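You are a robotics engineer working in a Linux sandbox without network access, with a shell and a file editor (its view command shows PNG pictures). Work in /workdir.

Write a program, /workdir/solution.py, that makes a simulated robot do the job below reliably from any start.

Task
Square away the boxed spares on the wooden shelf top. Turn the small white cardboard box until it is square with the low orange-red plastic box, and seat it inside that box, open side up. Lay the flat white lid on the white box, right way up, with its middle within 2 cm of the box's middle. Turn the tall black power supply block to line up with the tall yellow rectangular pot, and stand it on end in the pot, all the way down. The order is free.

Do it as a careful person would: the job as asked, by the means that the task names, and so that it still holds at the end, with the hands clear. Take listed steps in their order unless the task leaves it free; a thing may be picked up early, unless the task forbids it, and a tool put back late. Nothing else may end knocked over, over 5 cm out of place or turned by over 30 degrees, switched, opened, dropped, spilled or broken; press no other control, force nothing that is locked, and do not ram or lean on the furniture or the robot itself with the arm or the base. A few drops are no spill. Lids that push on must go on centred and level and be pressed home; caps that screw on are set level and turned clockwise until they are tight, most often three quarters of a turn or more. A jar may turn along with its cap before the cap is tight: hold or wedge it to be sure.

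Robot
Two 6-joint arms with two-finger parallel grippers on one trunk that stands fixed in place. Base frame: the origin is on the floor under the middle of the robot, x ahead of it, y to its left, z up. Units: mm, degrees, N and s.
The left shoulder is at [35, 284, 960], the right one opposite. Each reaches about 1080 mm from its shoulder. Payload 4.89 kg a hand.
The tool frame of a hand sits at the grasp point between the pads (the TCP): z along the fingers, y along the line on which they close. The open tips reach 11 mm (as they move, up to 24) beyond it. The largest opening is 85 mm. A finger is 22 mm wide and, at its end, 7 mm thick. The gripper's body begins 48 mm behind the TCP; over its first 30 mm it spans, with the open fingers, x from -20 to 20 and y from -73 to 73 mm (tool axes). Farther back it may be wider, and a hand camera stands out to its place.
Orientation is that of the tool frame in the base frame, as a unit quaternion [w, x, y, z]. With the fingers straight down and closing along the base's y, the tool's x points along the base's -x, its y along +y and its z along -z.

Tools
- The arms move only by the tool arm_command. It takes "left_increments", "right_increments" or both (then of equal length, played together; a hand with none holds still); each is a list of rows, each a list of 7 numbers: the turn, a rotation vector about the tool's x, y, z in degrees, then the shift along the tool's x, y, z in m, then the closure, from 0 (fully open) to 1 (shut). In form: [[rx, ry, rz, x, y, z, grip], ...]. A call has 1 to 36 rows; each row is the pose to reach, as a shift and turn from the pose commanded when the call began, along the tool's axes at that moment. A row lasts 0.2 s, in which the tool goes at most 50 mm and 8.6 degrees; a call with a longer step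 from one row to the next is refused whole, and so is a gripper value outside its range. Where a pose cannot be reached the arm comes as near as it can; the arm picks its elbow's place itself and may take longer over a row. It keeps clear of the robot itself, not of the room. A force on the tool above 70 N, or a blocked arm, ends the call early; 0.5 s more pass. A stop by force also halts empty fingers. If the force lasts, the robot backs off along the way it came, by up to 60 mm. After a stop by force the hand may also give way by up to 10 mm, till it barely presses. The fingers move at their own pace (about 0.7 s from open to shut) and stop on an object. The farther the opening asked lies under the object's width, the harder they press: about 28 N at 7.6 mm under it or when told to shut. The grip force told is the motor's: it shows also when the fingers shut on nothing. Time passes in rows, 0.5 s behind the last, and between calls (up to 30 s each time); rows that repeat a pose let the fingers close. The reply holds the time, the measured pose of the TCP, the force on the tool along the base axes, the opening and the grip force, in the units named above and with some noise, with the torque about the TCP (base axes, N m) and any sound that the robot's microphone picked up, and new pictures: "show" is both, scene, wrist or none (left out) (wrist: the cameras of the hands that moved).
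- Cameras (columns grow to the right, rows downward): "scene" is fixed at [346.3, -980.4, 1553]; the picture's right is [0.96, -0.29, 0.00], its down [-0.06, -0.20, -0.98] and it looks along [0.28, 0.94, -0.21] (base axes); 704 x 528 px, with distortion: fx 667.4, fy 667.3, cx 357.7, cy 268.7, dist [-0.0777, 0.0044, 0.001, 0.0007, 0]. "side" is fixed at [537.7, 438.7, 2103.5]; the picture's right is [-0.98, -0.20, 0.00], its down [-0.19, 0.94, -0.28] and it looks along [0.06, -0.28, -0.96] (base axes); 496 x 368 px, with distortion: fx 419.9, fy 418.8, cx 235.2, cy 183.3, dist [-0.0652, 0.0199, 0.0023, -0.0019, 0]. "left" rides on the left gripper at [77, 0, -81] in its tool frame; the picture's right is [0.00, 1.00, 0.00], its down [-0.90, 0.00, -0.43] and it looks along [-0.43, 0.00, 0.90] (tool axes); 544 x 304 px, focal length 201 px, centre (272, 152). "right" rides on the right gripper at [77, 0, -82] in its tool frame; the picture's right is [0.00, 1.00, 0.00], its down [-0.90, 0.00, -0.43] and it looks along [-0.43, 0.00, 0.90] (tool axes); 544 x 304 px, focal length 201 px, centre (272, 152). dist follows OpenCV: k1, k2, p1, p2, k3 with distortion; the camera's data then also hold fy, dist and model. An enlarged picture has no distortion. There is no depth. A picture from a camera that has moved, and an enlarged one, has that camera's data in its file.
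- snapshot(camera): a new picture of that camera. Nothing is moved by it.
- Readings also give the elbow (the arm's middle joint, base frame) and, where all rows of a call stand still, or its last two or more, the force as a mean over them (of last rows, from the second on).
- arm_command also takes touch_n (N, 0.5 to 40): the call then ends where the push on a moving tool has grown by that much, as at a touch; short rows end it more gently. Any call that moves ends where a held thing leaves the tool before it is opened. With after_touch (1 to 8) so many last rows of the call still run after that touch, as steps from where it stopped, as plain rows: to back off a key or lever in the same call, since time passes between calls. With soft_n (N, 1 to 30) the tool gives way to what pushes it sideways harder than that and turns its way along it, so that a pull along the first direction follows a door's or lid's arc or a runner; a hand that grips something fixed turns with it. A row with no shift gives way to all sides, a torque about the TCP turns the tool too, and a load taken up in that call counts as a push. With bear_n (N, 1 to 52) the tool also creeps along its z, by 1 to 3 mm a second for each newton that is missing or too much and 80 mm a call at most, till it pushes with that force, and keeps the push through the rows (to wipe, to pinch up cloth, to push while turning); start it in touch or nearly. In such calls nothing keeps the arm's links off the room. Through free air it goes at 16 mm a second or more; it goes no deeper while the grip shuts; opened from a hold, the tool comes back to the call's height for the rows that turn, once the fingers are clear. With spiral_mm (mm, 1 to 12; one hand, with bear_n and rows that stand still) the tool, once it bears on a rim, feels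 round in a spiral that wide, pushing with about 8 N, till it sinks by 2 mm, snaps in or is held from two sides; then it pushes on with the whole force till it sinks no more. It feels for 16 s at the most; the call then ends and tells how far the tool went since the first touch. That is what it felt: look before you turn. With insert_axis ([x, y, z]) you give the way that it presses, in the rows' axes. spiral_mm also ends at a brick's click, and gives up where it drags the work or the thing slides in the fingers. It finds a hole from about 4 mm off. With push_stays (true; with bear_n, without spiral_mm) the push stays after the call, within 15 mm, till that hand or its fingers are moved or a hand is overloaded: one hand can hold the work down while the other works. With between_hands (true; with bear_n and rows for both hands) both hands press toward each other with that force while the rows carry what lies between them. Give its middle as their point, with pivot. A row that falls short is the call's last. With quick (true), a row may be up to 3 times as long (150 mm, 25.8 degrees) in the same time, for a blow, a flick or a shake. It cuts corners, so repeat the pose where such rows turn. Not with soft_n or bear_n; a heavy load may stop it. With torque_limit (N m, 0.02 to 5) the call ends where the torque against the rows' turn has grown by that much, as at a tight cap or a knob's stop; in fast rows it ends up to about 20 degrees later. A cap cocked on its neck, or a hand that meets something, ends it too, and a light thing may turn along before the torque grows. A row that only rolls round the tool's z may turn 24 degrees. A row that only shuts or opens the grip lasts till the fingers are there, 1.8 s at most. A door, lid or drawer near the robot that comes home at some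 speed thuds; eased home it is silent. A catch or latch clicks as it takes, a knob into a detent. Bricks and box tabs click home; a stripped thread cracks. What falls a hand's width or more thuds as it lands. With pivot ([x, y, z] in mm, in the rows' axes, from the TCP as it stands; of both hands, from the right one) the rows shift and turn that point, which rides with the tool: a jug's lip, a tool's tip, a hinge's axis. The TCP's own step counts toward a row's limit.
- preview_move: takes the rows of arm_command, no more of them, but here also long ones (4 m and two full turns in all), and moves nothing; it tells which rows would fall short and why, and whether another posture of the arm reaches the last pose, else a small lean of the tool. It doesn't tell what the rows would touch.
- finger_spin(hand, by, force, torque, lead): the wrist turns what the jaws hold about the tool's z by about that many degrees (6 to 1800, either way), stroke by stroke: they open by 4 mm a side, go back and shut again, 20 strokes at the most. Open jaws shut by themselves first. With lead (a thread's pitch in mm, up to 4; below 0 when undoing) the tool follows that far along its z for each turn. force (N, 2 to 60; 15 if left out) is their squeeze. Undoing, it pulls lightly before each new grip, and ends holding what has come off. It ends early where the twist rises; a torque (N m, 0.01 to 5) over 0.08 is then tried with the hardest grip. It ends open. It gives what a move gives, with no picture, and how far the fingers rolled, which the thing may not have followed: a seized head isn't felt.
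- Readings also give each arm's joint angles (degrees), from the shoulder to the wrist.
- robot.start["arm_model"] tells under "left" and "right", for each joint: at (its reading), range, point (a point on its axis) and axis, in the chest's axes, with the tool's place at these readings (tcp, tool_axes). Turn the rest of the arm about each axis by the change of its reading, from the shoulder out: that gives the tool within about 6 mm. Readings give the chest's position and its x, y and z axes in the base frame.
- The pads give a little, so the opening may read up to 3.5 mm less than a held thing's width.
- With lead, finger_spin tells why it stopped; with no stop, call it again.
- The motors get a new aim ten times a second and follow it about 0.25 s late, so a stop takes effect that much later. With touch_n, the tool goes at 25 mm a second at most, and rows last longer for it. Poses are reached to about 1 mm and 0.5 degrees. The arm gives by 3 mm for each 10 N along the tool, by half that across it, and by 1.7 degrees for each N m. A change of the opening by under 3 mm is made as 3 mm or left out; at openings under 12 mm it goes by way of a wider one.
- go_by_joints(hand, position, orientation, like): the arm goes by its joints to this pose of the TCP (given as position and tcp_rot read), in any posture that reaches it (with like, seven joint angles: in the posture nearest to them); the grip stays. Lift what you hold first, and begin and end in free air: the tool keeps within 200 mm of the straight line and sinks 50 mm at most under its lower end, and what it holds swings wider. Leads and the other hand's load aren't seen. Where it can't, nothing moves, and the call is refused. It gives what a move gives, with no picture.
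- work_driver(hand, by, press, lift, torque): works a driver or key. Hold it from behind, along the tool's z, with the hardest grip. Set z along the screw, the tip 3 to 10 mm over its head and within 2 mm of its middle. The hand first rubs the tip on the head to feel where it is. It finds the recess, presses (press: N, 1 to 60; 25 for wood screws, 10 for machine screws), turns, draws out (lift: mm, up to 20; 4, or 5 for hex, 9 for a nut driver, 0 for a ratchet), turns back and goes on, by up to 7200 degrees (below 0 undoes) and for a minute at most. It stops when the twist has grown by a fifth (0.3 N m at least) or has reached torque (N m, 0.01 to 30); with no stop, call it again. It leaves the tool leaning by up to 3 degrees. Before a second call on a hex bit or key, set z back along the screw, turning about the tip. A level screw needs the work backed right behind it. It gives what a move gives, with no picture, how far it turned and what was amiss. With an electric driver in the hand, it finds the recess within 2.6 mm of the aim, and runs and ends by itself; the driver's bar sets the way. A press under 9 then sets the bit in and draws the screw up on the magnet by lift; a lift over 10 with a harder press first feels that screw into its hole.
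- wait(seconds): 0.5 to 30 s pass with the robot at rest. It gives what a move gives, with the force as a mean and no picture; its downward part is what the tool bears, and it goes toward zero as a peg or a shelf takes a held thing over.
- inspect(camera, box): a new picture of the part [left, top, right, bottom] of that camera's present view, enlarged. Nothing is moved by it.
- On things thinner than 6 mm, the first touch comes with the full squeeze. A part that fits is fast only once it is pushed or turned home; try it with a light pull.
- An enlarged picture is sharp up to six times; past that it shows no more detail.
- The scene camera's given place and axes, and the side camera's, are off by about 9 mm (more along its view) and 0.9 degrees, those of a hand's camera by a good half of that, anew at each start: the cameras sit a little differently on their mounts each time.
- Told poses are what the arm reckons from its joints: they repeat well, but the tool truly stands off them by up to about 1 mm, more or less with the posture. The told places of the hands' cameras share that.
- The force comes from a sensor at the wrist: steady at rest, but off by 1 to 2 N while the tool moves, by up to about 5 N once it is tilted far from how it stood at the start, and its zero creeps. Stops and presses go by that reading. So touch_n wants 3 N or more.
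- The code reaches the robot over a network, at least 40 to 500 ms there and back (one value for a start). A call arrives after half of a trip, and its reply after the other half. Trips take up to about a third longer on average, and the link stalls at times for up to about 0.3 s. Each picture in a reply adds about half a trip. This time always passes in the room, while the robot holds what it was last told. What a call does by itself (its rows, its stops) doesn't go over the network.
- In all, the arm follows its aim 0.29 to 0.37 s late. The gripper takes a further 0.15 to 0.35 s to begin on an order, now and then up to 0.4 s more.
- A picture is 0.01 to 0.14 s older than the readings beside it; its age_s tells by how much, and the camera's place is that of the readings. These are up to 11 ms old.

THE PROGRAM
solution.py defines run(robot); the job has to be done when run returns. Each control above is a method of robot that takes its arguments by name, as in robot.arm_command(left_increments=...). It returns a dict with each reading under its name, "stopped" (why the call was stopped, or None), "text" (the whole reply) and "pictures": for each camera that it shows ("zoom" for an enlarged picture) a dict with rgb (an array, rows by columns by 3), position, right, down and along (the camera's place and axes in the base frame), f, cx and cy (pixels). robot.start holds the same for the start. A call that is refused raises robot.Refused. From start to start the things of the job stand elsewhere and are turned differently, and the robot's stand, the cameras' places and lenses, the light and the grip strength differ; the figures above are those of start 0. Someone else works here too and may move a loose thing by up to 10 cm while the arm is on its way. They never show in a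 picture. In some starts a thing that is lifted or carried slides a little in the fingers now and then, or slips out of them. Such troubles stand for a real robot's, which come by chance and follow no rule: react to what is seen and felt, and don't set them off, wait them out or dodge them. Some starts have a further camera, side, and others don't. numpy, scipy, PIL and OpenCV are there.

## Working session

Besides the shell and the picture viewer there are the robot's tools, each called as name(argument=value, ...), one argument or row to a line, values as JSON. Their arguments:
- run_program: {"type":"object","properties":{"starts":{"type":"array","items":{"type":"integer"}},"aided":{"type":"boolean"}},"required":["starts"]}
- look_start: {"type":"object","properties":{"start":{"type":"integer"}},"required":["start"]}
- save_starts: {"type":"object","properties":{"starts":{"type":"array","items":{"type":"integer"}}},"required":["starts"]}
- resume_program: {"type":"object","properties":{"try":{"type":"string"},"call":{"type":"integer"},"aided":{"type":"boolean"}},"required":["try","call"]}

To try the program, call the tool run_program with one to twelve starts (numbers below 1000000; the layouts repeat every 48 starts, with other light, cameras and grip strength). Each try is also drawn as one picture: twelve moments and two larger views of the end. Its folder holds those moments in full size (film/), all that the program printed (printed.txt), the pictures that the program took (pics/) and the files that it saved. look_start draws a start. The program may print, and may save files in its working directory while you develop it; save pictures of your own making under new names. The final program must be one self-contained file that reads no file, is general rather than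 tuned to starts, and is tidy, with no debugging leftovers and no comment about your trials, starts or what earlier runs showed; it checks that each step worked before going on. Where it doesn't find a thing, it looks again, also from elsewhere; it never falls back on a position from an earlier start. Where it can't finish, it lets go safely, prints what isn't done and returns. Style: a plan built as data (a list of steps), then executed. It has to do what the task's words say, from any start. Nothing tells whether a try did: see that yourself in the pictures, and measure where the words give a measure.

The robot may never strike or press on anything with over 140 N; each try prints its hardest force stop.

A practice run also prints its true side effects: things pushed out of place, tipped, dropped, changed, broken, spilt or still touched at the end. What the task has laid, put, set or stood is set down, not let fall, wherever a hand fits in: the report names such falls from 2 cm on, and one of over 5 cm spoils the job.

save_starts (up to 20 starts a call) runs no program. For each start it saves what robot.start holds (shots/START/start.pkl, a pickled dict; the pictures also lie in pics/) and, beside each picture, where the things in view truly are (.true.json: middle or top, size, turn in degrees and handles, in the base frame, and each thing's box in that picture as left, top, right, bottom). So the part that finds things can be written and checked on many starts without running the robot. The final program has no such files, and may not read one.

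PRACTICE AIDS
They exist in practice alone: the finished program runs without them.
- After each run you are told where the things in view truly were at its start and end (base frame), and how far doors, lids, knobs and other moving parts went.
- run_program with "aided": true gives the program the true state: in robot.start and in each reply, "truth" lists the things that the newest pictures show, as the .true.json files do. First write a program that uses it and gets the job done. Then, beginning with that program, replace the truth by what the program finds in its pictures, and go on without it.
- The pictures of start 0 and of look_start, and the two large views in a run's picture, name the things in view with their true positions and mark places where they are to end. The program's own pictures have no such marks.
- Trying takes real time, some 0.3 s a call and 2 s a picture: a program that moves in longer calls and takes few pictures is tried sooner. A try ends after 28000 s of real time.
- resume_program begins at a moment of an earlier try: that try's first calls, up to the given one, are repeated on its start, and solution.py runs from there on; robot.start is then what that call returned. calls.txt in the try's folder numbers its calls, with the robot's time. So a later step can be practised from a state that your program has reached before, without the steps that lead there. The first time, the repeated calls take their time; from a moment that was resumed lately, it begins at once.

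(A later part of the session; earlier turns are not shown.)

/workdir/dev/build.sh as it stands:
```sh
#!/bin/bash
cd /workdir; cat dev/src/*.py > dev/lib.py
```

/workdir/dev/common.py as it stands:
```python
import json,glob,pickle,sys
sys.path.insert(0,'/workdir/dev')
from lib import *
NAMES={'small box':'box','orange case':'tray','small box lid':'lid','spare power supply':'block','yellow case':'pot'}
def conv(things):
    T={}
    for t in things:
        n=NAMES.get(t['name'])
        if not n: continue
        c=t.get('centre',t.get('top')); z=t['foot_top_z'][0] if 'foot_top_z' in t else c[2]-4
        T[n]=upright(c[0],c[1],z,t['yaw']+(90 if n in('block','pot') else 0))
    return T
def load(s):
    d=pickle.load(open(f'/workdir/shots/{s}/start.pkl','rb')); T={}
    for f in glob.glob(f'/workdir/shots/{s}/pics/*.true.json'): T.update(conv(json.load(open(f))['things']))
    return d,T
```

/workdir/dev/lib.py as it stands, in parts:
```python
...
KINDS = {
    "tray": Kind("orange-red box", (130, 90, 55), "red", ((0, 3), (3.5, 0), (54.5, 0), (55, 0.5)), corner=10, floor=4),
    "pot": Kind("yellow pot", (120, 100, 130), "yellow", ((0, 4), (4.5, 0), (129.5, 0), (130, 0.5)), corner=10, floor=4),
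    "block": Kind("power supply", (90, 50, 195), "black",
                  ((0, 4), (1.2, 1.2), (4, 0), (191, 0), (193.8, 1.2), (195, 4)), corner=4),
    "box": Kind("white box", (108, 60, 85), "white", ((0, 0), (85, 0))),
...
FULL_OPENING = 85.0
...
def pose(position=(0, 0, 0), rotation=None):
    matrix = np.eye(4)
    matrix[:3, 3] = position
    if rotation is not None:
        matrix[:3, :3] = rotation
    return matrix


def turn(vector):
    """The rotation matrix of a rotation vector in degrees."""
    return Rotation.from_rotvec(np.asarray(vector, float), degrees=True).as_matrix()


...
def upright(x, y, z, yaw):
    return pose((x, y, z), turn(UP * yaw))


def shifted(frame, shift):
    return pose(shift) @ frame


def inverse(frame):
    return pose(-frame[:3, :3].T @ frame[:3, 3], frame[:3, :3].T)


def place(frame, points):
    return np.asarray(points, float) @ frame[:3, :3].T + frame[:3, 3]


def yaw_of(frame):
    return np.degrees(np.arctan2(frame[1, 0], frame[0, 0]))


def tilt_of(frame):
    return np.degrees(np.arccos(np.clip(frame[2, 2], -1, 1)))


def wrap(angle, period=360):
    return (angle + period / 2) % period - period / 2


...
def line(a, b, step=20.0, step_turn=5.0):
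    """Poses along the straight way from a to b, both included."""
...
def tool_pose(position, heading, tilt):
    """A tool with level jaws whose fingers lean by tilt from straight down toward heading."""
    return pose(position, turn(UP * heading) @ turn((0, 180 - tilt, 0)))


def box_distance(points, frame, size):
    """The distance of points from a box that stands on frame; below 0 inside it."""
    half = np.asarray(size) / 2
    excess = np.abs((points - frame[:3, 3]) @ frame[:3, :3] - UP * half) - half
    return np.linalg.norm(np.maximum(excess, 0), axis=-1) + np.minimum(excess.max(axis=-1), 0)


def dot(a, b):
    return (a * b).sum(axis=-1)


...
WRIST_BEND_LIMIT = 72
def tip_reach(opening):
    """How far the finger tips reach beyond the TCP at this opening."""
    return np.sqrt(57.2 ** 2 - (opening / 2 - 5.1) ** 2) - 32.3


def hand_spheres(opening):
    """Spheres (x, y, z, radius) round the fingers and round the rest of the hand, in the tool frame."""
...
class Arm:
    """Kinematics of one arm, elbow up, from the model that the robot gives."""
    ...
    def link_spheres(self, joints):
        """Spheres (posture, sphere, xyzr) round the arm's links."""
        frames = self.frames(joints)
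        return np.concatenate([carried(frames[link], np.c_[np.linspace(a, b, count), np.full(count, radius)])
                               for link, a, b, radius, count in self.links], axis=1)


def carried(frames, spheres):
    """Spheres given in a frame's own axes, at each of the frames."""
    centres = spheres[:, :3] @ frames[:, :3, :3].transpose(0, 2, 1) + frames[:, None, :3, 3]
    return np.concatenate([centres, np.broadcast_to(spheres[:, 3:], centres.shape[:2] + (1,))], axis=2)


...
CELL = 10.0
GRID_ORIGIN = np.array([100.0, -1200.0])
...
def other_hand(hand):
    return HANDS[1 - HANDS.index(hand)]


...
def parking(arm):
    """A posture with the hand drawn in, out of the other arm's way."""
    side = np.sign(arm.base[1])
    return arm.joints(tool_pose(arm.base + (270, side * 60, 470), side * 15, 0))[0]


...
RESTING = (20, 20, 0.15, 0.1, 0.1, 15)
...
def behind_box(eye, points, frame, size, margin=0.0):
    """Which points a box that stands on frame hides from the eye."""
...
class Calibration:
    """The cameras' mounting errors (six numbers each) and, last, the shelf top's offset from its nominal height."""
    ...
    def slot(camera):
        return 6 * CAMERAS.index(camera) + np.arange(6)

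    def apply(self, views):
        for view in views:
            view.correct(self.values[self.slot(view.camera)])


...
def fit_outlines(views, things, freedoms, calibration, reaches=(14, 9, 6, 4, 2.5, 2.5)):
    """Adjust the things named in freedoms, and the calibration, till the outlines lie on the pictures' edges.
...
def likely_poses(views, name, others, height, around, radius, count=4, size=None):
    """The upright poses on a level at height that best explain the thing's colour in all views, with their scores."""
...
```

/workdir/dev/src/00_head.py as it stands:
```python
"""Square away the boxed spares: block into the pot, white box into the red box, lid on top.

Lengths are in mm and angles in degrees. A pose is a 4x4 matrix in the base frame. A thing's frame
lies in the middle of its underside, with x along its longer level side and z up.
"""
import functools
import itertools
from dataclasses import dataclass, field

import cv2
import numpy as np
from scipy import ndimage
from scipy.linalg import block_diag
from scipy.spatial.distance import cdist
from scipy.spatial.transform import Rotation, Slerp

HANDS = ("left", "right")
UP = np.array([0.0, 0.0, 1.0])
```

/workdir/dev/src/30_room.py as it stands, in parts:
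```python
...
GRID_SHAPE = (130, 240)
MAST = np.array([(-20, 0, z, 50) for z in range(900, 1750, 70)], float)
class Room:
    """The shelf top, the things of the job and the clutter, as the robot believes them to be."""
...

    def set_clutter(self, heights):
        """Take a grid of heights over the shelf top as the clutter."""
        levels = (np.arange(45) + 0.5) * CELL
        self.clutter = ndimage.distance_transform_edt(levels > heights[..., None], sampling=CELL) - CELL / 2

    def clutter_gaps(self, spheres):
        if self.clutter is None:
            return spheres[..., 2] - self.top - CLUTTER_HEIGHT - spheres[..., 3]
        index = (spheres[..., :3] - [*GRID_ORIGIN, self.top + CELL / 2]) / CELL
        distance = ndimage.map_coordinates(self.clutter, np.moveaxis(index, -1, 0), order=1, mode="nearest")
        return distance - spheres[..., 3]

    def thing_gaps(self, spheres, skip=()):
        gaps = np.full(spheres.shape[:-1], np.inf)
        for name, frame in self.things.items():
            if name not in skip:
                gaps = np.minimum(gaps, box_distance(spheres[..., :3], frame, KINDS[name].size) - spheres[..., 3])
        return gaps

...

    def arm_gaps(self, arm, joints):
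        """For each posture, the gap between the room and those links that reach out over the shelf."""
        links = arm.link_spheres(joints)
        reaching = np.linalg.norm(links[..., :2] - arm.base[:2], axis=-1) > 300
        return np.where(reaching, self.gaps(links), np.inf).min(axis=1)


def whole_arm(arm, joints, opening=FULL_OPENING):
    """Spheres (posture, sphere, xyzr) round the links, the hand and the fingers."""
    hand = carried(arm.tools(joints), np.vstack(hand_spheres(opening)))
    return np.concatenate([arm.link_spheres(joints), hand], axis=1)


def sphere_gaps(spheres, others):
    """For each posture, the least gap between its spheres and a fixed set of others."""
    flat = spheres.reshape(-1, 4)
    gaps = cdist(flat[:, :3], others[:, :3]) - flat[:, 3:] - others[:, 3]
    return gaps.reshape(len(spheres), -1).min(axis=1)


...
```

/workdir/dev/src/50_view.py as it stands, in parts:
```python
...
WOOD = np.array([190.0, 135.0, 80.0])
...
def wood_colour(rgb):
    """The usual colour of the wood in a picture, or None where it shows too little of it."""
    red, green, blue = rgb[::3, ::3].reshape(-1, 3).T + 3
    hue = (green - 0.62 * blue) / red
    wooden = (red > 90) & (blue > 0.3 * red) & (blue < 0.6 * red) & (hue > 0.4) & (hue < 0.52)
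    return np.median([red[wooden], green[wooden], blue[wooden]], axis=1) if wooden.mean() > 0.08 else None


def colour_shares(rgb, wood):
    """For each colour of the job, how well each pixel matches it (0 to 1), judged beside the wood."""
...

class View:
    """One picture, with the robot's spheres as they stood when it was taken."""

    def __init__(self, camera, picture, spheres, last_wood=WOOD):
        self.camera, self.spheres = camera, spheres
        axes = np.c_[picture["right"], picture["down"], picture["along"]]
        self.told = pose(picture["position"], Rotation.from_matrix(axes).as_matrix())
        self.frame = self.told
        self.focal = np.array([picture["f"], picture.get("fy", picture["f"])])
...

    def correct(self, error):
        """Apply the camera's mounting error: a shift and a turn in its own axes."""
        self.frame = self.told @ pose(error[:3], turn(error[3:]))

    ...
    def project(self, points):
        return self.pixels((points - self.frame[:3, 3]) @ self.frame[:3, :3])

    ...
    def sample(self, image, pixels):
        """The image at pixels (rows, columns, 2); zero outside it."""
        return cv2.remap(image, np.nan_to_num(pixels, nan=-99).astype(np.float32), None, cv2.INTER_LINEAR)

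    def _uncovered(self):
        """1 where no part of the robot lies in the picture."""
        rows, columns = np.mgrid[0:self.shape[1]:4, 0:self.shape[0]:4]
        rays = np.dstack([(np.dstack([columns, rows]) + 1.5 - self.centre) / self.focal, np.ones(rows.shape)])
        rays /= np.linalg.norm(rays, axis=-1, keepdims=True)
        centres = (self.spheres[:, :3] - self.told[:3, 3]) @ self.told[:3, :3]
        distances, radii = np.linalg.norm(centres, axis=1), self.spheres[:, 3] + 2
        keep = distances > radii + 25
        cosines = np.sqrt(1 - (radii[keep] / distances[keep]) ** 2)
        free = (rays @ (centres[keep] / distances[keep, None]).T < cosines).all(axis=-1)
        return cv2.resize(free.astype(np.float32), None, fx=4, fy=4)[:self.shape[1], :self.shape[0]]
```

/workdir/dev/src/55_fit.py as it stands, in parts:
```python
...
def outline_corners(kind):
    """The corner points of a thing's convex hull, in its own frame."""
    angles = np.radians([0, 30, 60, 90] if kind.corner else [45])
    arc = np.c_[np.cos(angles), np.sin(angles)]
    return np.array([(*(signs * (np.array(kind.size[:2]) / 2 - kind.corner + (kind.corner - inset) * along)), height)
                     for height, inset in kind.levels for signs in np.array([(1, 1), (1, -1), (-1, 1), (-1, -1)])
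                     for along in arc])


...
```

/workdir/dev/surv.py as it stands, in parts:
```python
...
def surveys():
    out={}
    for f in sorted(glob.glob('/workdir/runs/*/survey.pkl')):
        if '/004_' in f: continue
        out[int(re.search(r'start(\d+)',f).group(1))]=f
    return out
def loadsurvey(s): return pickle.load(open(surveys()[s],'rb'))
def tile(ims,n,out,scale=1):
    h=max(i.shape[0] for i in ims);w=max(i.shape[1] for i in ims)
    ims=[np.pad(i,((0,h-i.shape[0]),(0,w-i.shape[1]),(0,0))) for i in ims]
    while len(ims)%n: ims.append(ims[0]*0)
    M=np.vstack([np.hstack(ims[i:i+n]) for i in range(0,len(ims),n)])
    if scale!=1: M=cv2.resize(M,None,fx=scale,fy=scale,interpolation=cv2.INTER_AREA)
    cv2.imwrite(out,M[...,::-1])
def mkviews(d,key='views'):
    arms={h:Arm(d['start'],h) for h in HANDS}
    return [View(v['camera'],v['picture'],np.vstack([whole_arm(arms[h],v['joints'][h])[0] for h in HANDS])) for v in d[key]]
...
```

```bash
cd /workdir/dev; python3 - <<'E'
s=open('src/55_fit.py').read()
s=s.replace("- kind.corner + (kind.corner - inset) * along)), height)","- 0.3 - kind.corner + (kind.corner - inset) * along)),\n                      height)")
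open('src/55_fit.py','w').write(s)
s=open('src/30_room.py').read()
s=s.replace('''                gaps = np.minimum(gaps, box_distance(spheres[..., :3], frame, KINDS[name].size) - spheres[..., 3])
''','''                gaps = np.minimum(gaps, box_distance(spheres[..., :3], frame, KINDS[name].size) - spheres[..., 3])
''')
s=s.replace('''    def arm_gaps(self, arm, joints):''','''    def arm_gaps(self, arm, joints, skip=()):''').replace("np.where(reaching, self.gaps(links), np.inf)","np.where(reaching, self.gaps(links, skip), np.inf)")
s=s.replace('''    def set_clutter(''','''    def with_thing(self, name, frame):
        """The room as it would be with that thing at frame."""
        room = copy.copy(self)
        room.things = {**self.things, name: frame}
        return room

    def set_clutter(''')
open('src/30_room.py','w').write(s)
E
sed -i 's/^import functools/import copy\nimport functools/' src/00_head.py
cat > src/60_plan.py <<'E'
# ---------------------------------------------------------------- planning a move

PLUG_DEPTH = 8
RIM_CLEARANCE = 14
LIFT = 22
LEAST_GAP = 5
ENTRY_LEANS = (0, 6, 12)


@dataclass
class Grasp:
    """The tool's pose in a thing's frame. toward is the level direction from the thing to the hand."""
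    tool: np.ndarray
    toward: np.ndarray
    cost: float


@dataclass
class Move:
    """One pick and place: the tool's poses along each stretch."""
    name: str
    hand: str
    grasp: Grasp
    goal: np.ndarray
    approach: np.ndarray
    carry: np.ndarray
    descent: np.ndarray
    retreat: np.ndarray
    cost: float


def approach_opening(name):
    return min(FULL_OPENING, KINDS[name].size[1] + 24)


def release_opening(name):
    return KINDS[name].size[1] + 14


@functools.cache
def grasps(name):
    """The ways to take a thing across its width, with the fingers leaning along its length."""
    length, width, height = KINDS[name].size
    tip, found = tip_reach(width), []
    for tilt, heading in itertools.product(range(-85, 86, 5), (0, 180)):
        sine, cosine = np.sin(np.radians(abs(tilt))), np.cos(np.radians(tilt))
        toward = turn(UP * heading) @ (-1.0 if tilt >= 0 else 1.0, 0, 0)
        lowest = tip * cosine + 11 * sine
        if name == "lid":
            spots = [((tip * sine - 11 * cosine) * min(1, abs(tilt) / 20), 3.5 + lowest, abs(tilt) / 20)]
        elif name == "box":
            spots = [(back, 57 + lowest, abs(tilt) / 40 + back / 15) for back in (0, 10, 20)]
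        else:
            spots = [(back, level, back / 8 + abs(level - 170) / 40) for back in (0, 6, 12, 20) for level in (150, 162, 174)]
        for back, level, cost in spots:
            tool = tool_pose(back * toward + UP * level, heading, tilt)
            body = carried(tool[None], hand_spheres(width)[1])[0]
            middle = body[abs(body[:, 1]) < width / 2 + 5]
            if (box_distance(middle[:, :3], np.eye(4), (length, width, height)) - middle[:, 3]).min() > 3 \
                    and (body[:, 2] - body[:, 3]).min() > 6:
                found.append(Grasp(tool, toward, cost))
    return found


@functools.cache
def skin(name):
    """Points (as spheres of no size) all over a thing's box."""
    length, width, height = KINDS[name].size
    grid = itertools.product(np.linspace(-length / 2, length / 2, 5), np.linspace(-width / 2, width / 2, 3),
                             np.linspace(0, height, 2 + height // 45))
    return np.array([(*point, 0) for point in grid])


def seat(room, target):
    """The pose that a thing has when it rests in or on the target."""
    depth = KINDS[target].floor or KINDS[target].size[2] - PLUG_DEPTH
    return room.things[target] @ pose(UP * depth)


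def stretch_gap(room, arm, others, name, tools, opening, grasp=None, beside=()):
    """The least gap along the tool poses, or -inf where the arm cannot follow them.

    With a grasp the thing rides along; the things named in beside may come near it and the finger tips.
    """
    joints = arm.joints(tools)
    if not np.isfinite(joints).all() or np.abs(np.diff(joints, axis=0)).max(initial=0) > 25:
        return -np.inf
    fingers, body = (carried(tools, spheres) for spheres in hand_spheres(opening))
    gaps = [room.arm_gaps(arm, joints, [name] * (grasp is not None)).min(), room.gaps(body, [name]).min() + 4,
            room.thing_gaps(fingers, [name, *beside]).min() + 2, room.clutter_gaps(fingers).min(),
            sphere_gaps(np.concatenate([arm.link_spheres(joints), body], axis=1), others).min() - 15]
    if grasp is not None:
        load = carried(tools @ inverse(grasp.tool), skin(name))
        gaps += [room.thing_gaps(load, [name, *beside]).min(), room.clutter_gaps(load).min() + 4]
    return min(gaps)


def gap_cost(gap):
    return np.inf if gap < LEAST_GAP else (max(0, 28 - gap) / 9) ** 2


def posture_cost(arm, tools):
    """Grows as a posture nears the arm's full stretch, a joint's end or a straight wrist."""
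    joints = arm.joints(tools)
    room_left = np.minimum(joints - arm.low, arm.high - joints)
    room_left[:, 4] = WRIST_BEND_LIMIT - abs(joints[:, 4] - 90)
    return np.nan_to_num(((np.maximum(0, 18 - room_left) / 11) ** 2).sum(axis=1), nan=np.inf)


def way_in(room, arm, others, name, tool, opening, beside=()):
    """The best straight way for open fingers from free air to tool, round the thing name; with its cost."""
    best = np.inf, None
    spheres = np.vstack(hand_spheres(FULL_OPENING))
    for raised in (0, 0.6, 3):
        direction = (raised * UP - tool[:3, 2]) / np.linalg.norm(raised * UP - tool[:3, 2])
        starts = np.array([shifted(tool, direction * distance) for distance in range(50, 141, 10)])
        clear = room.gaps(carried(starts, spheres)).min(axis=1) > 22
        if clear.any():
            tools = line(starts[clear.argmax()], tool)
            cost = (gap_cost(stretch_gap(room, arm, others, name, tools, opening, beside=beside))
                    + posture_cost(arm, tools[:1])[0] / 2 + raised / 10)
            if cost < best[0]:
                best = cost, tools
    return best


def way_down(room, arm, others, name, grasp, goal, target):
    """The best way for a held thing from over the target's rim down to goal; with its cost.

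    A thing that goes deep into the target may enter leaning toward the hand, and straightens as it sinks.
    """
    rim = room.things[target][2, 3] + KINDS[target].size[2] if target else goal[2, 3] + LIFT - RIM_CLEARANCE
    beside = [target, "tray" if target == "box" else None]
    best = np.inf, None
    for lean in ENTRY_LEANS if rim - goal[2, 3] > 100 else (0,):
        height = rim - goal[2, 3] + RIM_CLEARANCE + KINDS[name].size[0] / 2 * np.sin(np.radians(lean))
        hover = goal @ pose(UP * height, turn(lean * np.cross(UP, grasp.toward)))
        tools = line(hover, goal, step=12) @ grasp.tool
        cost = posture_cost(arm, tools[[0, -1]]).sum() + lean / 5
        if cost < best[0]:
            cost += gap_cost(stretch_gap(room, arm, others, name, tools, KINDS[name].size[1], grasp, beside))
            best = min(best, (cost, tools), key=lambda option: option[0])
    return best


def way_across(room, arm, others, name, grasp, first, last, tries=120):
    """The best way for a held thing between the tool poses first and last; with its cost."""
    start, end = first @ inverse(grasp.tool), last @ inverse(grasp.tool)
    high = max(start[2, 3], end[2, 3])
    random = np.random.default_rng(0)
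    swing = wrap(yaw_of(end) - yaw_of(start))
    routes = []
    for index in range(tries):
        spread = index / tries
        yaw_change = swing - 360 * np.sign(swing) * (index % 4 == 3 and abs(swing) > 90)
        stops = [start]
        for share in sorted(random.uniform(0, 1, 2) ** 2 if index > 2 else (0, 0.5)):
            position = start[:3, 3] + share * (end[:3, 3] - start[:3, 3]) + random.normal(0, 110 * spread, 3) * (1, 1, 0)
            level = high + (random.uniform(-120, 130) * spread ** 0.5 if index > 2 else 12 * index)
            yaw = yaw_of(start) + yaw_change * np.clip(share + random.normal(0, 0.5 * spread), 0, 1)
            stops.append(upright(*position[:2], max(level, start[2, 3]), yaw))
        stops.append(end)
        routes.append((sum(max(distance, 1.5 * angle) for distance, angle in map(apart, stops, stops[1:])) / 150, stops))
    best = np.inf, None
    for cost, stops in sorted(routes, key=lambda route: route[0]):
        if cost >= best[0]:
            break
        tools = np.vstack([line(a, b, step=15)[1:] for a, b in zip(stops, stops[1:])]) @ grasp.tool
        cost += posture_cost(arm, tools).max() / 2
        if cost < best[0]:
            gap = stretch_gap(room, arm, others, name, tools, KINDS[name].size[1], grasp)
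            best = min(best, (cost + gap_cost(gap + 8 * (gap > LEAST_GAP)), tools), key=lambda option: option[0])
    return best


def plan_delivery(room, arm, others, name, grasp, first, goal, target, tries=120):
    """The cost and the stretches (carry, descent, retreat) that take a held thing from the tool pose first to goal."""
    cost, descent = way_down(room, arm, others, name, grasp, goal, target)
    if descent is not None:
        extra, retreat = way_in(room.with_thing(name, goal), arm, others, name, descent[-1], release_opening(name),
                                [target, "tray" if target == "box" else None])
        if retreat is not None:
            more, carry = way_across(room, arm, others, name, grasp, first, descent[0], tries)
            if carry is not None:
                return cost + extra / 2 + more, (carry, descent, retreat[::-1])
    return np.inf, None


def lifted(room, name):
    """Where a thing is once it has been raised clear of what it stands in or on."""
    frame, clear = room.things[name], room.things[name][2, 3] + LIFT
    for other, holder in room.things.items():
        if other != name and box_distance(frame[:3, 3] + UP * 2, holder, KINDS[other].size) < 8:
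            clear = max(clear, holder[2, 3] + KINDS[other].size[2] + RIM_CLEARANCE)
    return shifted(frame, UP * (clear - frame[2, 3]))


def plan_move(room, arms, name, goal, target, limit=np.inf, patience=14):
    """The cheapest Move that takes the thing to goal (either end first), or None if none costs under limit."""
    options, start, raised = [], room.things[name], lifted(room, name)
    tools = np.array([grasp.tool for grasp in grasps(name)])
    costs = np.array([grasp.cost for grasp in grasps(name)])
    for hand, end in itertools.product(HANDS, (goal, goal @ pose(rotation=turn(UP * 180)))):
        arm = arms[hand]
        rise = 0 if target is None else KINDS[target].size[2] * 0.75 * (target != "box") + 10
        bounds = costs + sum(posture_cost(arm, frame @ tools) / 2 for frame in (start, raised, end, shifted(end, UP * rise)))
        options += [(bound, hand, end, grasp) for bound, grasp in zip(bounds, grasps(name)) if bound < limit]
    ranked = []
    for bound, hand, end, grasp in sorted(options, key=lambda option: option[0])[:15 * patience]:
        if len(ranked) >= patience and bound > sorted(option[0] for option in ranked)[2]:
            break
        arm, others = arms[hand], parked_rest(arms, hand)
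        cost, descent = way_down(room, arm, others, name, grasp, end, target)
        if descent is not None:
            extra, approach = way_in(room, arm, others, name, start @ grasp.tool, approach_opening(name))
            if approach is not None:
                pick_cost = grasp.cost + extra + posture_cost(arm, raised @ grasp.tool)[0]
                ranked.append((pick_cost + cost, pick_cost, hand, end, grasp, approach))
    best = None
    for bound, pick_cost, hand, end, grasp, approach in sorted(ranked, key=lambda option: option[0])[:patience]:
        if bound + 2 >= limit:
            break
        cost, stretches = plan_delivery(room, arms[hand], parked_rest(arms, hand), name, grasp, raised @ grasp.tool,
                                        end, target)
        if pick_cost + cost < limit:
            limit = pick_cost + cost
            best = Move(name, hand, grasp, end, approach, *stretches, limit)
    return best


def parked_rest(arms, hand):
    """Spheres round the rest of the robot while the other arm is parked."""
    idle = arms[other_hand(hand)]
    return np.vstack([whole_arm(idle, parking(idle))[0], MAST])


E
./build.sh
cat > t_plan.py <<'E'
from surv import *
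import time
def desc(m,arms):
    if m is None: return 'NONE'
    q=arms[m.hand].joints(np.vstack([m.approach,m.carry,m.descent])); G=m.grasp.tool
    t=np.degrees(np.arccos(-G[2,2]))*(1 if G[2,0]<0 else -1)
    return f"{m.hand[0]} t{t:.0f} b{np.hypot(*G[:2,3]):.0f} z{G[2,3]:.0f} l{tilt_of(m.descent[0]@inverse(G)):.0f} e{q[:,2].min():.0f} c{m.cost:.1f}"
def setup(s):
    d,T=load(s)
    if s==11: T['pot']=upright(591,-695,1100,0)
    if s==0: T['pot']=upright(905,-5,1100,45)
    room=Room(); room.things=dict(T); H=np.zeros(GRID_SHAPE); H[-1,-1]=10; room.set_clutter(H)
    return d,room,{h:Arm(d,h) for h in HANDS}
if __name__=='__main__':
  for s in range(36):
    d,room,arms=setup(s); o=f'{s:2d}'; t0=time.time()
    for n,tg in (('box','tray'),('lid','box'),('block','pot')):
        m=plan_move(room,arms,n,seat(room,tg),tg); o+=' | '+desc(m,arms); room.things[n]=seat(room,tg)
    print(o,round(time.time()-t0,1))
E
python3 t_plan.py
```

```text
 0 | l t15 b0 z78 l0 e32 c2.2 | l t10 b4 z24 l0 e33 c3.7 | r t65 b6 z174 l6 e28 c5.4 2.6
 1 | r t35 b0 z79 l0 e33 c2.5 | l t-45 b6 z25 l0 e30 c6.6 | NONE 0.8
 2 | l t40 b0 z79 l0 e32 c3.3 | l t10 b4 z24 l0 e30 c4.6 | r t60 b6 z174 l0 e16 c6.0 2.7
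 3 | l t15 b0 z78 l0 e38 c4.5 | l t10 b4 z24 l0 e32 c3.6 | r t85 b6 z174 l0 e29 c3.4 3.5
 4 | r t40 b0 z79 l0 e33 c5.2 | NONE | r t80 b6 z162 l6 e28 c5.3 4.3
 5 | l t55 b0 z77 l0 e28 c4.0 | r t40 b4 z25 l0 e24 c7.0 | r t85 b6 z174 l0 e29 c3.3 1.5
 6 | l t20 b0 z79 l0 e40 c2.7 | l t-15 b4 z25 l0 e35 c4.2 | r t85 b6 z174 l0 e29 c3.3 3.6
 7 | l t20 b0 z79 l0 e32 c2.4 | l t20 b4 z25 l0 e36 c3.6 | NONE 0.9
 8 | r t25 b0 z79 l0 e33 c2.6 | l t40 b4 z25 l0 e28 c5.9 | NONE 0.8
 9 | l t15 b0 z78 l0 e33 c2.3 | l t15 b4 z25 l0 e40 c3.7 | r t80 b6 z162 l0 e30 c4.0 2.2
10 | l t20 b0 z79 l0 e36 c2.2 | l t20 b4 z25 l0 e40 c3.9 | r t60 b6 z174 l0 e44 c3.0 3.9
11 | r t0 b0 z76 l0 e87 c1.8 | r t0 b0 z23 l0 e74 c3.3 | r t-45 b0 z174 l0 e69 c2.2 5.1
12 | r t5 b0 z77 l0 e77 c2.5 | r t0 b0 z23 l0 e56 c3.0 | r t-45 b0 z174 l0 e57 c2.2 6.3
13 | l t5 b0 z77 l0 e34 c2.1 | l t5 b2 z24 l0 e39 c3.2 | r t80 b6 z174 l0 e36 c3.1 2.7
14 | l t15 b0 z78 l0 e32 c2.2 | l t15 b4 z25 l0 e36 c3.7 | l t70 b20 z174 l6 e25 c7.6 2.4
15 | l t-20 b0 z79 l0 e34 c2.5 | l t15 b4 z25 l0 e35 c4.2 | NONE 2.4
16 | l t25 b0 z79 l0 e34 c2.8 | l t20 b4 z25 l0 e32 c4.3 | r t70 b6 z174 l6 e31 c4.3 2.6
17 | l t-20 b0 z79 l0 e38 c2.2 | l t15 b4 z25 l0 e35 c3.3 | r t80 b6 z162 l0 e30 c4.2 2.2
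18 | l t-5 b0 z77 l0 e34 c2.0 | l t0 b0 z23 l0 e35 c2.3 | NONE 1.9
19 | l t5 b0 z77 l0 e38 c1.9 | l t0 b0 z23 l0 e35 c2.9 | r t70 b6 z174 l0 e37 c3.1 3.2
20 | l t10 b0 z78 l0 e33 c2.2 | l t10 b4 z24 l0 e38 c3.8 | r t80 b6 z162 l6 e26 c5.6 3.7
21 | l t0 b0 z76 l0 e33 c1.7 | l t0 b0 z23 l0 e39 c2.6 | l t70 b20 z150 l0 e18 c16.9 2.1
22 | l t15 b0 z78 l0 e37 c2.5 | l t15 b4 z25 l0 e41 c3.8 | r t75 b6 z174 l0 e32 c3.3 1.7
23 | l t30 b0 z79 l0 e33 c2.8 | l t25 b2 z26 l0 e34 c4.5 | r t70 b6 z174 l6 e31 c4.3 2.1
24 | l t-55 b0 z77 l0 e33 c3.6 | l t-50 b8 z24 l0 e31 c6.3 | r t80 b6 z162 l6 e28 c5.1 2.7
25 | l t15 b0 z78 l0 e37 c2.1 | l t10 b4 z24 l0 e32 c3.5 | r t70 b12 z162 l6 e26 c7.6 2.2
26 | l t-25 b0 z79 l0 e39 c2.5 | l t20 b4 z25 l0 e35 c3.9 | r t80 b20 z174 l12 e29 c7.5 2.6
27 | l t30 b0 z79 l0 e40 c2.8 | l t25 b2 z26 l0 e34 c4.1 | r t60 b6 z174 l0 e37 c2.9 1.9
28 | r t35 b0 z79 l0 e29 c3.2 | r t40 b4 z25 l0 e39 c5.2 | r t70 b20 z162 l12 e27 c9.2 2.8
29 | l t25 b0 z79 l0 e34 c2.7 | l t25 b2 z26 l0 e39 c4.5 | r t60 b6 z174 l6 e30 c4.8 2.8
30 | NONE | NONE | r t45 b0 z174 l0 e28 c2.7 0.9
31 | r t0 b0 z76 l0 e77 c1.8 | r t0 b0 z23 l0 e46 c3.1 | r t-45 b0 z174 l0 e75 c2.4 4.3
32 | r t0 b0 z76 l0 e76 c1.9 | r t0 b0 z23 l0 e54 c3.3 | r t20 b0 z174 l0 e35 c2.4 3.8
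33 | l t30 b0 z79 l0 e34 c2.9 | l t25 b2 z26 l0 e35 c4.2 | r t65 b12 z162 l6 e23 c7.0 2.9
34 | r t25 b0 z79 l0 e38 c2.7 | l t25 b2 z26 l0 e36 c4.4 | r t65 b6 z174 l6 e25 c7.2 2.9
35 | r t-40 b0 z79 l0 e31 c3.2 | r t25 b2 z26 l0 e39 c4.4 | r t65 b6 z174 l6 e25 c8.2 3.2
```

```bash
cd /workdir/dev; python3 - <<'E'
s=open('src/50_view.py').read()
a=s.index('class View')
s=s[:a]+'''class Lens:
    """Where a camera stands and what it can see, with the robot's spheres as they stand at that moment."""

    def __init__(self, camera, picture, spheres, told=None):
        self.camera = camera
        self.told = self.frame = camera_pose(picture) if told is None else told
        self.focal = np.array([picture["f"], picture.get("fy", picture["f"])])
        self.centre = np.array([picture["cx"], picture["cy"]]) - 0.5
        self.distortion = picture.get("dist", np.zeros(5))
        self.shape = np.array(picture["rgb"].shape[1::-1])
        self.uncovered = self._uncovered(spheres)

'''+s[s.index('    def correct'):]
s=s.replace("def _uncovered(self):","def _uncovered(self, spheres):").replace("self.spheres[","spheres[")
s=s.replace("class Lens:",'''def camera_pose(picture):
    axes = np.c_[picture["right"], picture["down"], picture["along"]]
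    return pose(picture["position"], Rotation.from_matrix(axes).as_matrix())


class Lens:''')
s+='''class View(Lens):
    """A picture and the lens that took it."""

    def __init__(self, camera, picture, spheres, last_wood=WOOD):
        super().__init__(camera, picture, spheres)
        self.rgb = cv2.GaussianBlur(picture["rgb"].astype(np.float32), (0, 0), 0.7)
        wood = wood_colour(self.rgb)
        self.wood = last_wood if wood is None else wood
        self.colours = colour_shares(self.rgb, self.wood)


'''
open('src/50_view.py','w').write(s)
E
cat > src/57_clutter.py <<'E'
def clutter_heights(views, things, top, step=CELL / 2):
    """A grid of the heights of whatever else stands on the shelf, from edges on which the views agree."""
    ground = np.dstack([*(np.indices(np.array(GRID_SHAPE) * 2) * step + GRID_ORIGIN[:, None, None] - step / 2),
                        np.zeros(np.array(GRID_SHAPE) * 2)])
    places = np.array([frame[:2, 3] for frame in things.values()])
    near = cdist(ground[..., :2].reshape(-1, 2), places).min(axis=1).reshape(ground.shape[:2]) < 420
    window = ndimage.find_objects(near.astype(int))[0]
    ground, near = ground[window], near[window]
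    images = [np.log(view.rgb * (WOOD / view.wood).astype(np.float32) + 25) for view in views]
    levels, agreement = np.arange(0, 430, 7.0), []
    for level in levels:
        points = ground + UP * (top + level)
        textures, seen = [], []
        for view, image in zip(views, images):
            pixels = view.project(points)
            patch = view.sample(image, pixels)
            patch = cv2.blur(patch, (2, 2)) - cv2.blur(patch, (6, 6))
            valid = cv2.erode(view.sample(view.uncovered, pixels), np.ones((7, 7))) > 0.9
            textures.append(patch * (valid / np.sqrt(cv2.blur(dot(patch, patch), (5, 5)) + 0.003))[..., None])
            seen.append(valid)
        count, total = np.sum(seen, axis=0), np.sum(textures, axis=0)
        shared = cv2.blur(dot(total, total) - sum(dot(texture, texture) for texture in textures), (5, 5))
        agreement.append(shared / (count * (count - 1) + 4) * (count >= 4))
    agreement = np.array(agreement)
    solid = (agreement > 0.3) & (agreement >= ndimage.maximum_filter(agreement, (9, 3, 3)) - 0.04) & near
    level, row, column = np.nonzero(solid)
    points = ground[row, column] + np.outer(top + levels[level], UP)
    known = np.min([box_distance(points, frame, KINDS[name].size) for name, frame in things.items()], axis=0) < 22
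    solid[level, row, column] = ~known & (levels[level] > 25)
    labels, _ = ndimage.label(ndimage.maximum_filter(solid, 3))
    solid &= (np.bincount(labels[solid], minlength=labels.max() + 1) >= 14)[labels]
    fine = np.zeros(np.array(GRID_SHAPE) * 2)
    fine[window] = (solid * (levels[:, None, None] + 4)).max(axis=0)
    return fine.reshape(GRID_SHAPE[0], 2, GRID_SHAPE[1], 2).max(axis=(1, 3))


E
./build.sh; cat >> surv.py <<'E'
def hmap(H,things):
    im=cv2.applyColorMap(np.clip(H/400*255,0,255).astype(np.uint8),cv2.COLORMAP_JET)[...,::-1]*(H>0)[...,None]
    im=cv2.resize(im.astype(np.uint8),None,fx=4,fy=4,interpolation=cv2.INTER_NEAREST)
    for n,t in things.items():
        a,b,c=KINDS[n].size; P=(place(t,[(a/2,b/2,0),(-a/2,b/2,0),(-a/2,-b/2,0),(a/2,-b/2,0)])[:,:2]-GRID_ORIGIN)/CELL*4+1.5
        cv2.polylines(im,[P[:,::-1].astype(np.int32)],True,(255,255,255),1)
    c=((things['tray'][:2,3]-GRID_ORIGIN)/CELL*4).astype(int)
    return np.pad(im,((200,200),(200,200),(0,0)))[c[0]+70:c[0]+440,c[1]-20:c[1]+460][::-1,::-1]
E
cat > t_cl.py <<'E'
from surv import *
import time
ims=[]
for s in surveys():
    d=loadsurvey(s); V=mkviews(d); Z=mkviews(d,'zooms'); T=d['T']
    if s==11: T['pot']=upright(591,-695,1100,0)
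    f=fit_outlines(V[4:]+Z,T,dict.fromkeys(T,RESTING),Calibration()); f.calibration.apply(V)
    t0=time.time(); H=clutter_heights(V[4:],f.things,1100); ims.append(hmap(H,f.things))
print(time.time()-t0)
tile(ims,4,'t.png',0.8)
E
python3 t_cl.py
```

```text
2.0395538806915283
```

View /workdir/dev/t.png

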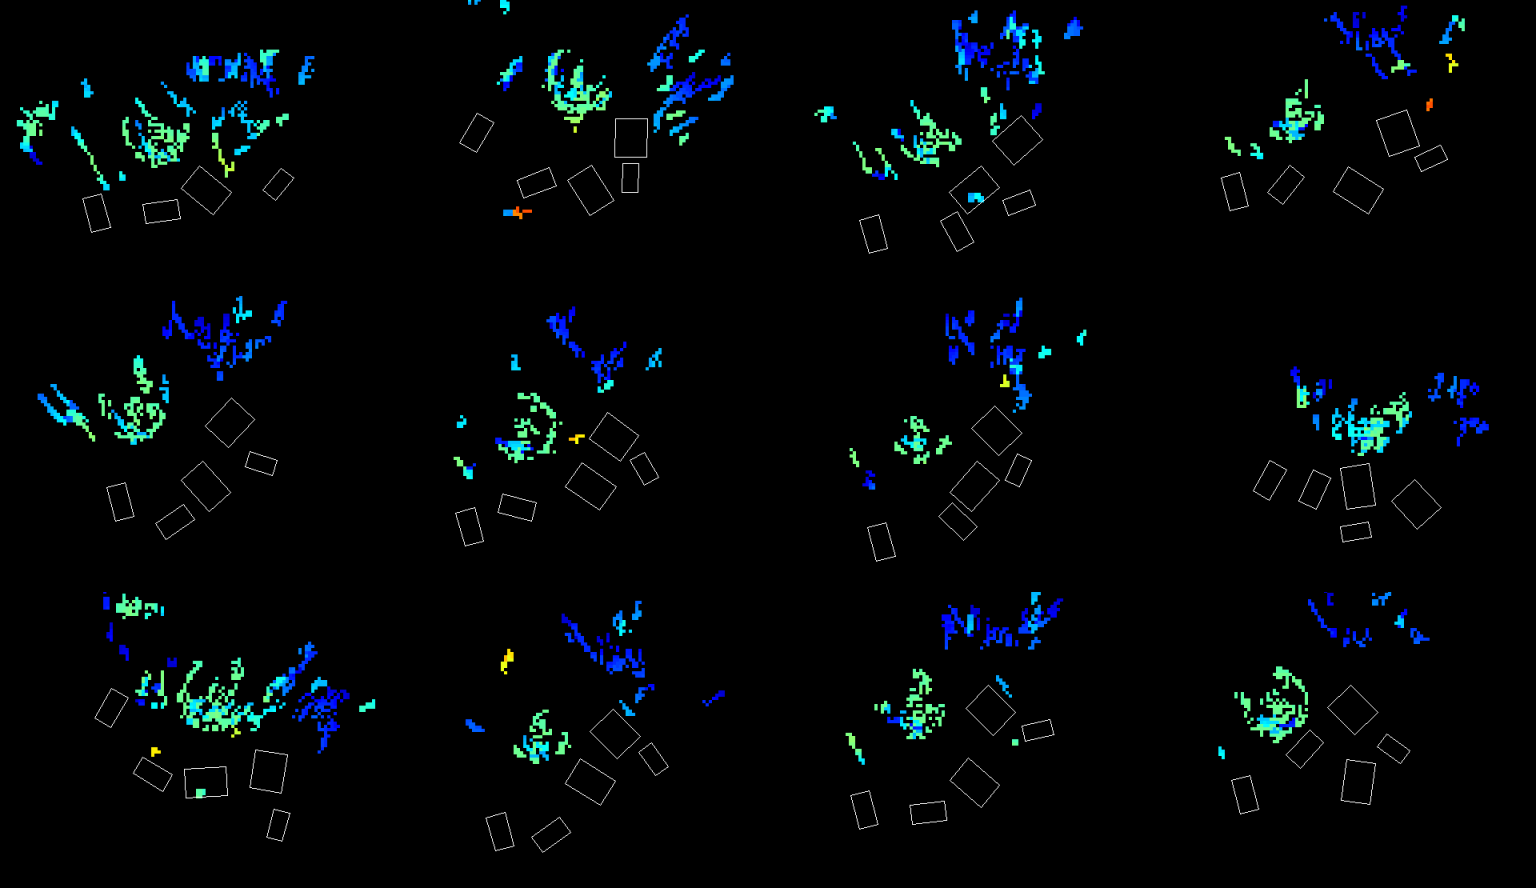

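```bash
cd /workdir/dev; cat > src/57_clutter.py <<'E'
def clutter_heights(views, things, top):
    """A grid of the heights of whatever else stands on the shelf, from edges on which the views agree."""
    shape = np.array(GRID_SHAPE) * 2
    ground = np.dstack([*((np.indices(shape) - 0.5) * CELL / 2 + GRID_ORIGIN[:, None, None]), np.full(shape, top)])
    from_things = np.min([box_distance(ground + UP, frame, KINDS[name].size) for name, frame in things.items()], axis=0)
    window = ndimage.find_objects((from_things < 380).astype(int))[0]
    ground, from_things = ground[window], from_things[window]
    images = [np.log(view.rgb * (WOOD / view.wood).astype(np.float32) + 25) for view in views]
    levels = np.arange(0, 430, 7.0)
    agreement = np.array([edge_agreement(views, images, ground + UP * level) for level in levels])
    solid = (agreement > 0.24) & (agreement >= ndimage.maximum_filter(agreement, (9, 3, 3)) - 0.04)
    solid &= (from_things > 8) & ~bare_wood(views, images, things, ground) & (levels > 25)[:, None, None]
    level, row, column = np.nonzero(solid)
    points = ground[row, column] + np.outer(levels[level], UP)
    solid[level, row, column] = np.min([box_distance(points, frame, KINDS[name].size)
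                                        for name, frame in things.items()], axis=0) > 22
    labels, _ = ndimage.label(ndimage.maximum_filter(solid, 3))
    solid &= (np.bincount(labels[solid], minlength=labels.max() + 1) >= 25)[labels]
    heights = np.zeros(shape)
    heights[window] = (solid * (levels[:, None, None] + 4)).max(axis=0)
    return heights.reshape(GRID_SHAPE[0], 2, GRID_SHAPE[1], 2).max(axis=(1, 3))


def edge_agreement(views, images, points):
    """How well the views' patterns correlate on a level grid of points."""
    patterns, count = [], 0
    for view, image in zip(views, images):
        pixels = view.project(points)
        patch = view.sample(image, pixels)
        patch = cv2.blur(patch, (3, 3)) - cv2.blur(patch, (7, 7))
        seen = cv2.erode(view.sample(view.uncovered, pixels), np.ones((7, 7))) > 0.9
        patterns.append(patch * (seen / np.sqrt(cv2.blur(dot(patch, patch), (5, 5)) + 0.002))[..., None])
        count = count + seen
    total = np.sum(patterns, axis=0)
    shared = cv2.blur(dot(total, total) - sum(dot(pattern, pattern) for pattern in patterns), (5, 5))
    return shared / (count * (count - 1) + 4) * (count >= 4)


def bare_wood(views, images, things, ground):
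    """Where on the ground grid nearly all views see plain, lit wood."""
    wooden, count = 0, 0
    for view, image in zip(views, images):
        pixels = view.project(ground)
        off = view.sample(image, pixels) - np.log(WOOD + 25)
        seen = view.sample(view.uncovered, pixels) > 0.9
        for name, frame in things.items():
            seen &= ~behind_box(view.frame[:3, 3], ground, frame, KINDS[name].size, 4)
        wooden = wooden + seen * (np.ptp(off, axis=-1) < 0.16) * (abs(off.mean(axis=-1)) < 0.4)
        count = count + seen
    return ndimage.binary_opening((count >= 3) & (wooden >= 0.8 * count), np.ones((3, 3)))


E
./build.sh
cat > t_cl.py <<'E'
from surv import *
import time
ims=[]
for s in surveys():
    d=loadsurvey(s); V=mkviews(d); Z=mkviews(d,'zooms'); T=d['T']
    if s==11: T['pot']=upright(591,-695,1100,0)
    if s==0: T['pot']=likely_poses(V[4:],'pot',{},1100,(850,0),200)[0][1]
    f=fit_outlines(V[4:]+Z,T,dict.fromkeys(T,RESTING),Calibration()); cal=f.calibration; o=str(s)
    for v in (V[0],V[3]):
        g=fit_outlines([v],f.things,dict.fromkeys(T,(.7,.7,.15,.1,.1,.3)),cal,(45,35,25,16,10,6,4,2.5)); cal=g.calibration
        o+=f' {v.camera} {cal.values[cal.slot(v.camera)].round(1)} '+' '.join(f'{x:.2f}' for x in g.support.values())
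    print(o); cal.apply(V)
    t0=time.time(); H=clutter_heights([V[0]]+V[3:],f.things,1100); ims.append(hmap(H,f.things))
print(time.time()-t0)
tile(ims,4,'t.png',0.8)
E
python3 t_cl.py
```

```text
0 scene [-6.   3.  -8.1 -0.5 -0.8  0.9] 0.74 0.61 0.72 0.85 0.29 side [ 2.6  5.5  3.4  0.2 -0.  -0.7] 0.65 0.82 0.86 0.65 0.32
11 scene [-1.6  5.5 -5.1  0.9  0.7  1.1] 0.79 0.70 0.86 0.77 0.73 side [ 0.  -0.   0.2  0.2 -0.5  0.3] 0.78 0.59 0.86 0.79 0.68
14 scene [13.7 -8.7 -7.1  1.3  0.1  0.7] 0.81 0.78 0.85 0.83 0.65 side [ 3.4  4.7 -2.3 -0.1  0.2 -0.4] 0.88 0.77 0.86 0.54 0.77
2 scene [ 0.8 11.5  0.1  0.1  0.1  0.1] 0.78 0.77 0.78 0.82 0.76 side [ 0.2  2.9 -0.8 -0.1 -0.2  0.3] 0.81 0.82 0.80 0.56 0.65
21 scene [ -1.8 -14.7   4.4   0.1   0.3   0.1] 0.83 0.76 0.70 0.59 0.92 side [ 0.6 -4.4 -4.3  0.  -0.3  0.1] 0.87 0.87 0.86 0.61 0.86
28 scene [ 1.5  6.6  5.6 -0.6 -0.2 -0.2] 0.81 0.71 0.78 0.91 0.87 side [ 2.6  5.  11.7 -0.1  0.3 -0. ] 0.86 0.88 0.86 0.75 0.81
3 scene [-11.4   1.3  13.9   0.3  -0.4  -0.6] 0.73 0.54 0.76 0.87 0.87 side [ 0.1 -0.6 -6.5  0.8  0.1  0. ] 0.80 0.85 0.86 0.44 0.53
30 scene [  2.5   3.5 -20.7   0.1  -0.2  -0.3] 0.91 0.63 0.86 0.73 0.59 side [-1.6 -3.6  2.5  0.3 -0.3 -0.5] 0.88 0.80 0.86 0.54 0.90
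31 scene [ 1.9  3.4 -3.4 -0.  -0.3  0.4] 0.67 0.74 0.86 0.82 0.80 side [ 5.1  1.1 -5.1 -0.   0.1 -0.5] 0.86 0.78 0.74 0.59 0.83
5 scene [ 7.4 -5.6  4.7 -0.4 -0.3 -0.2] 0.55 0.29 0.28 0.85 0.84 side [-0.3  0.9  2.1 -0.1 -0.1  0.1] 0.89 0.78 0.86 0.40 0.78
8 scene [ 5.5  3.9 -3.6 -0.3  0.1  0.1] 0.73 0.65 0.82 0.86 0.21 side [-4.4  0.2 -2.7  0.7 -0.2  0.3] 0.88 0.88 0.84 0.47 0.75
9 scene [-3.5  7.1  8.   0.2  0.6  0.6] 0.64 0.78 0.86 0.75 0.83 side [ 0.1  1.4  2.3  0.2 -0.2 -0. ] 0.87 0.87 0.85 0.71 0.88
3.0947837829589844
```

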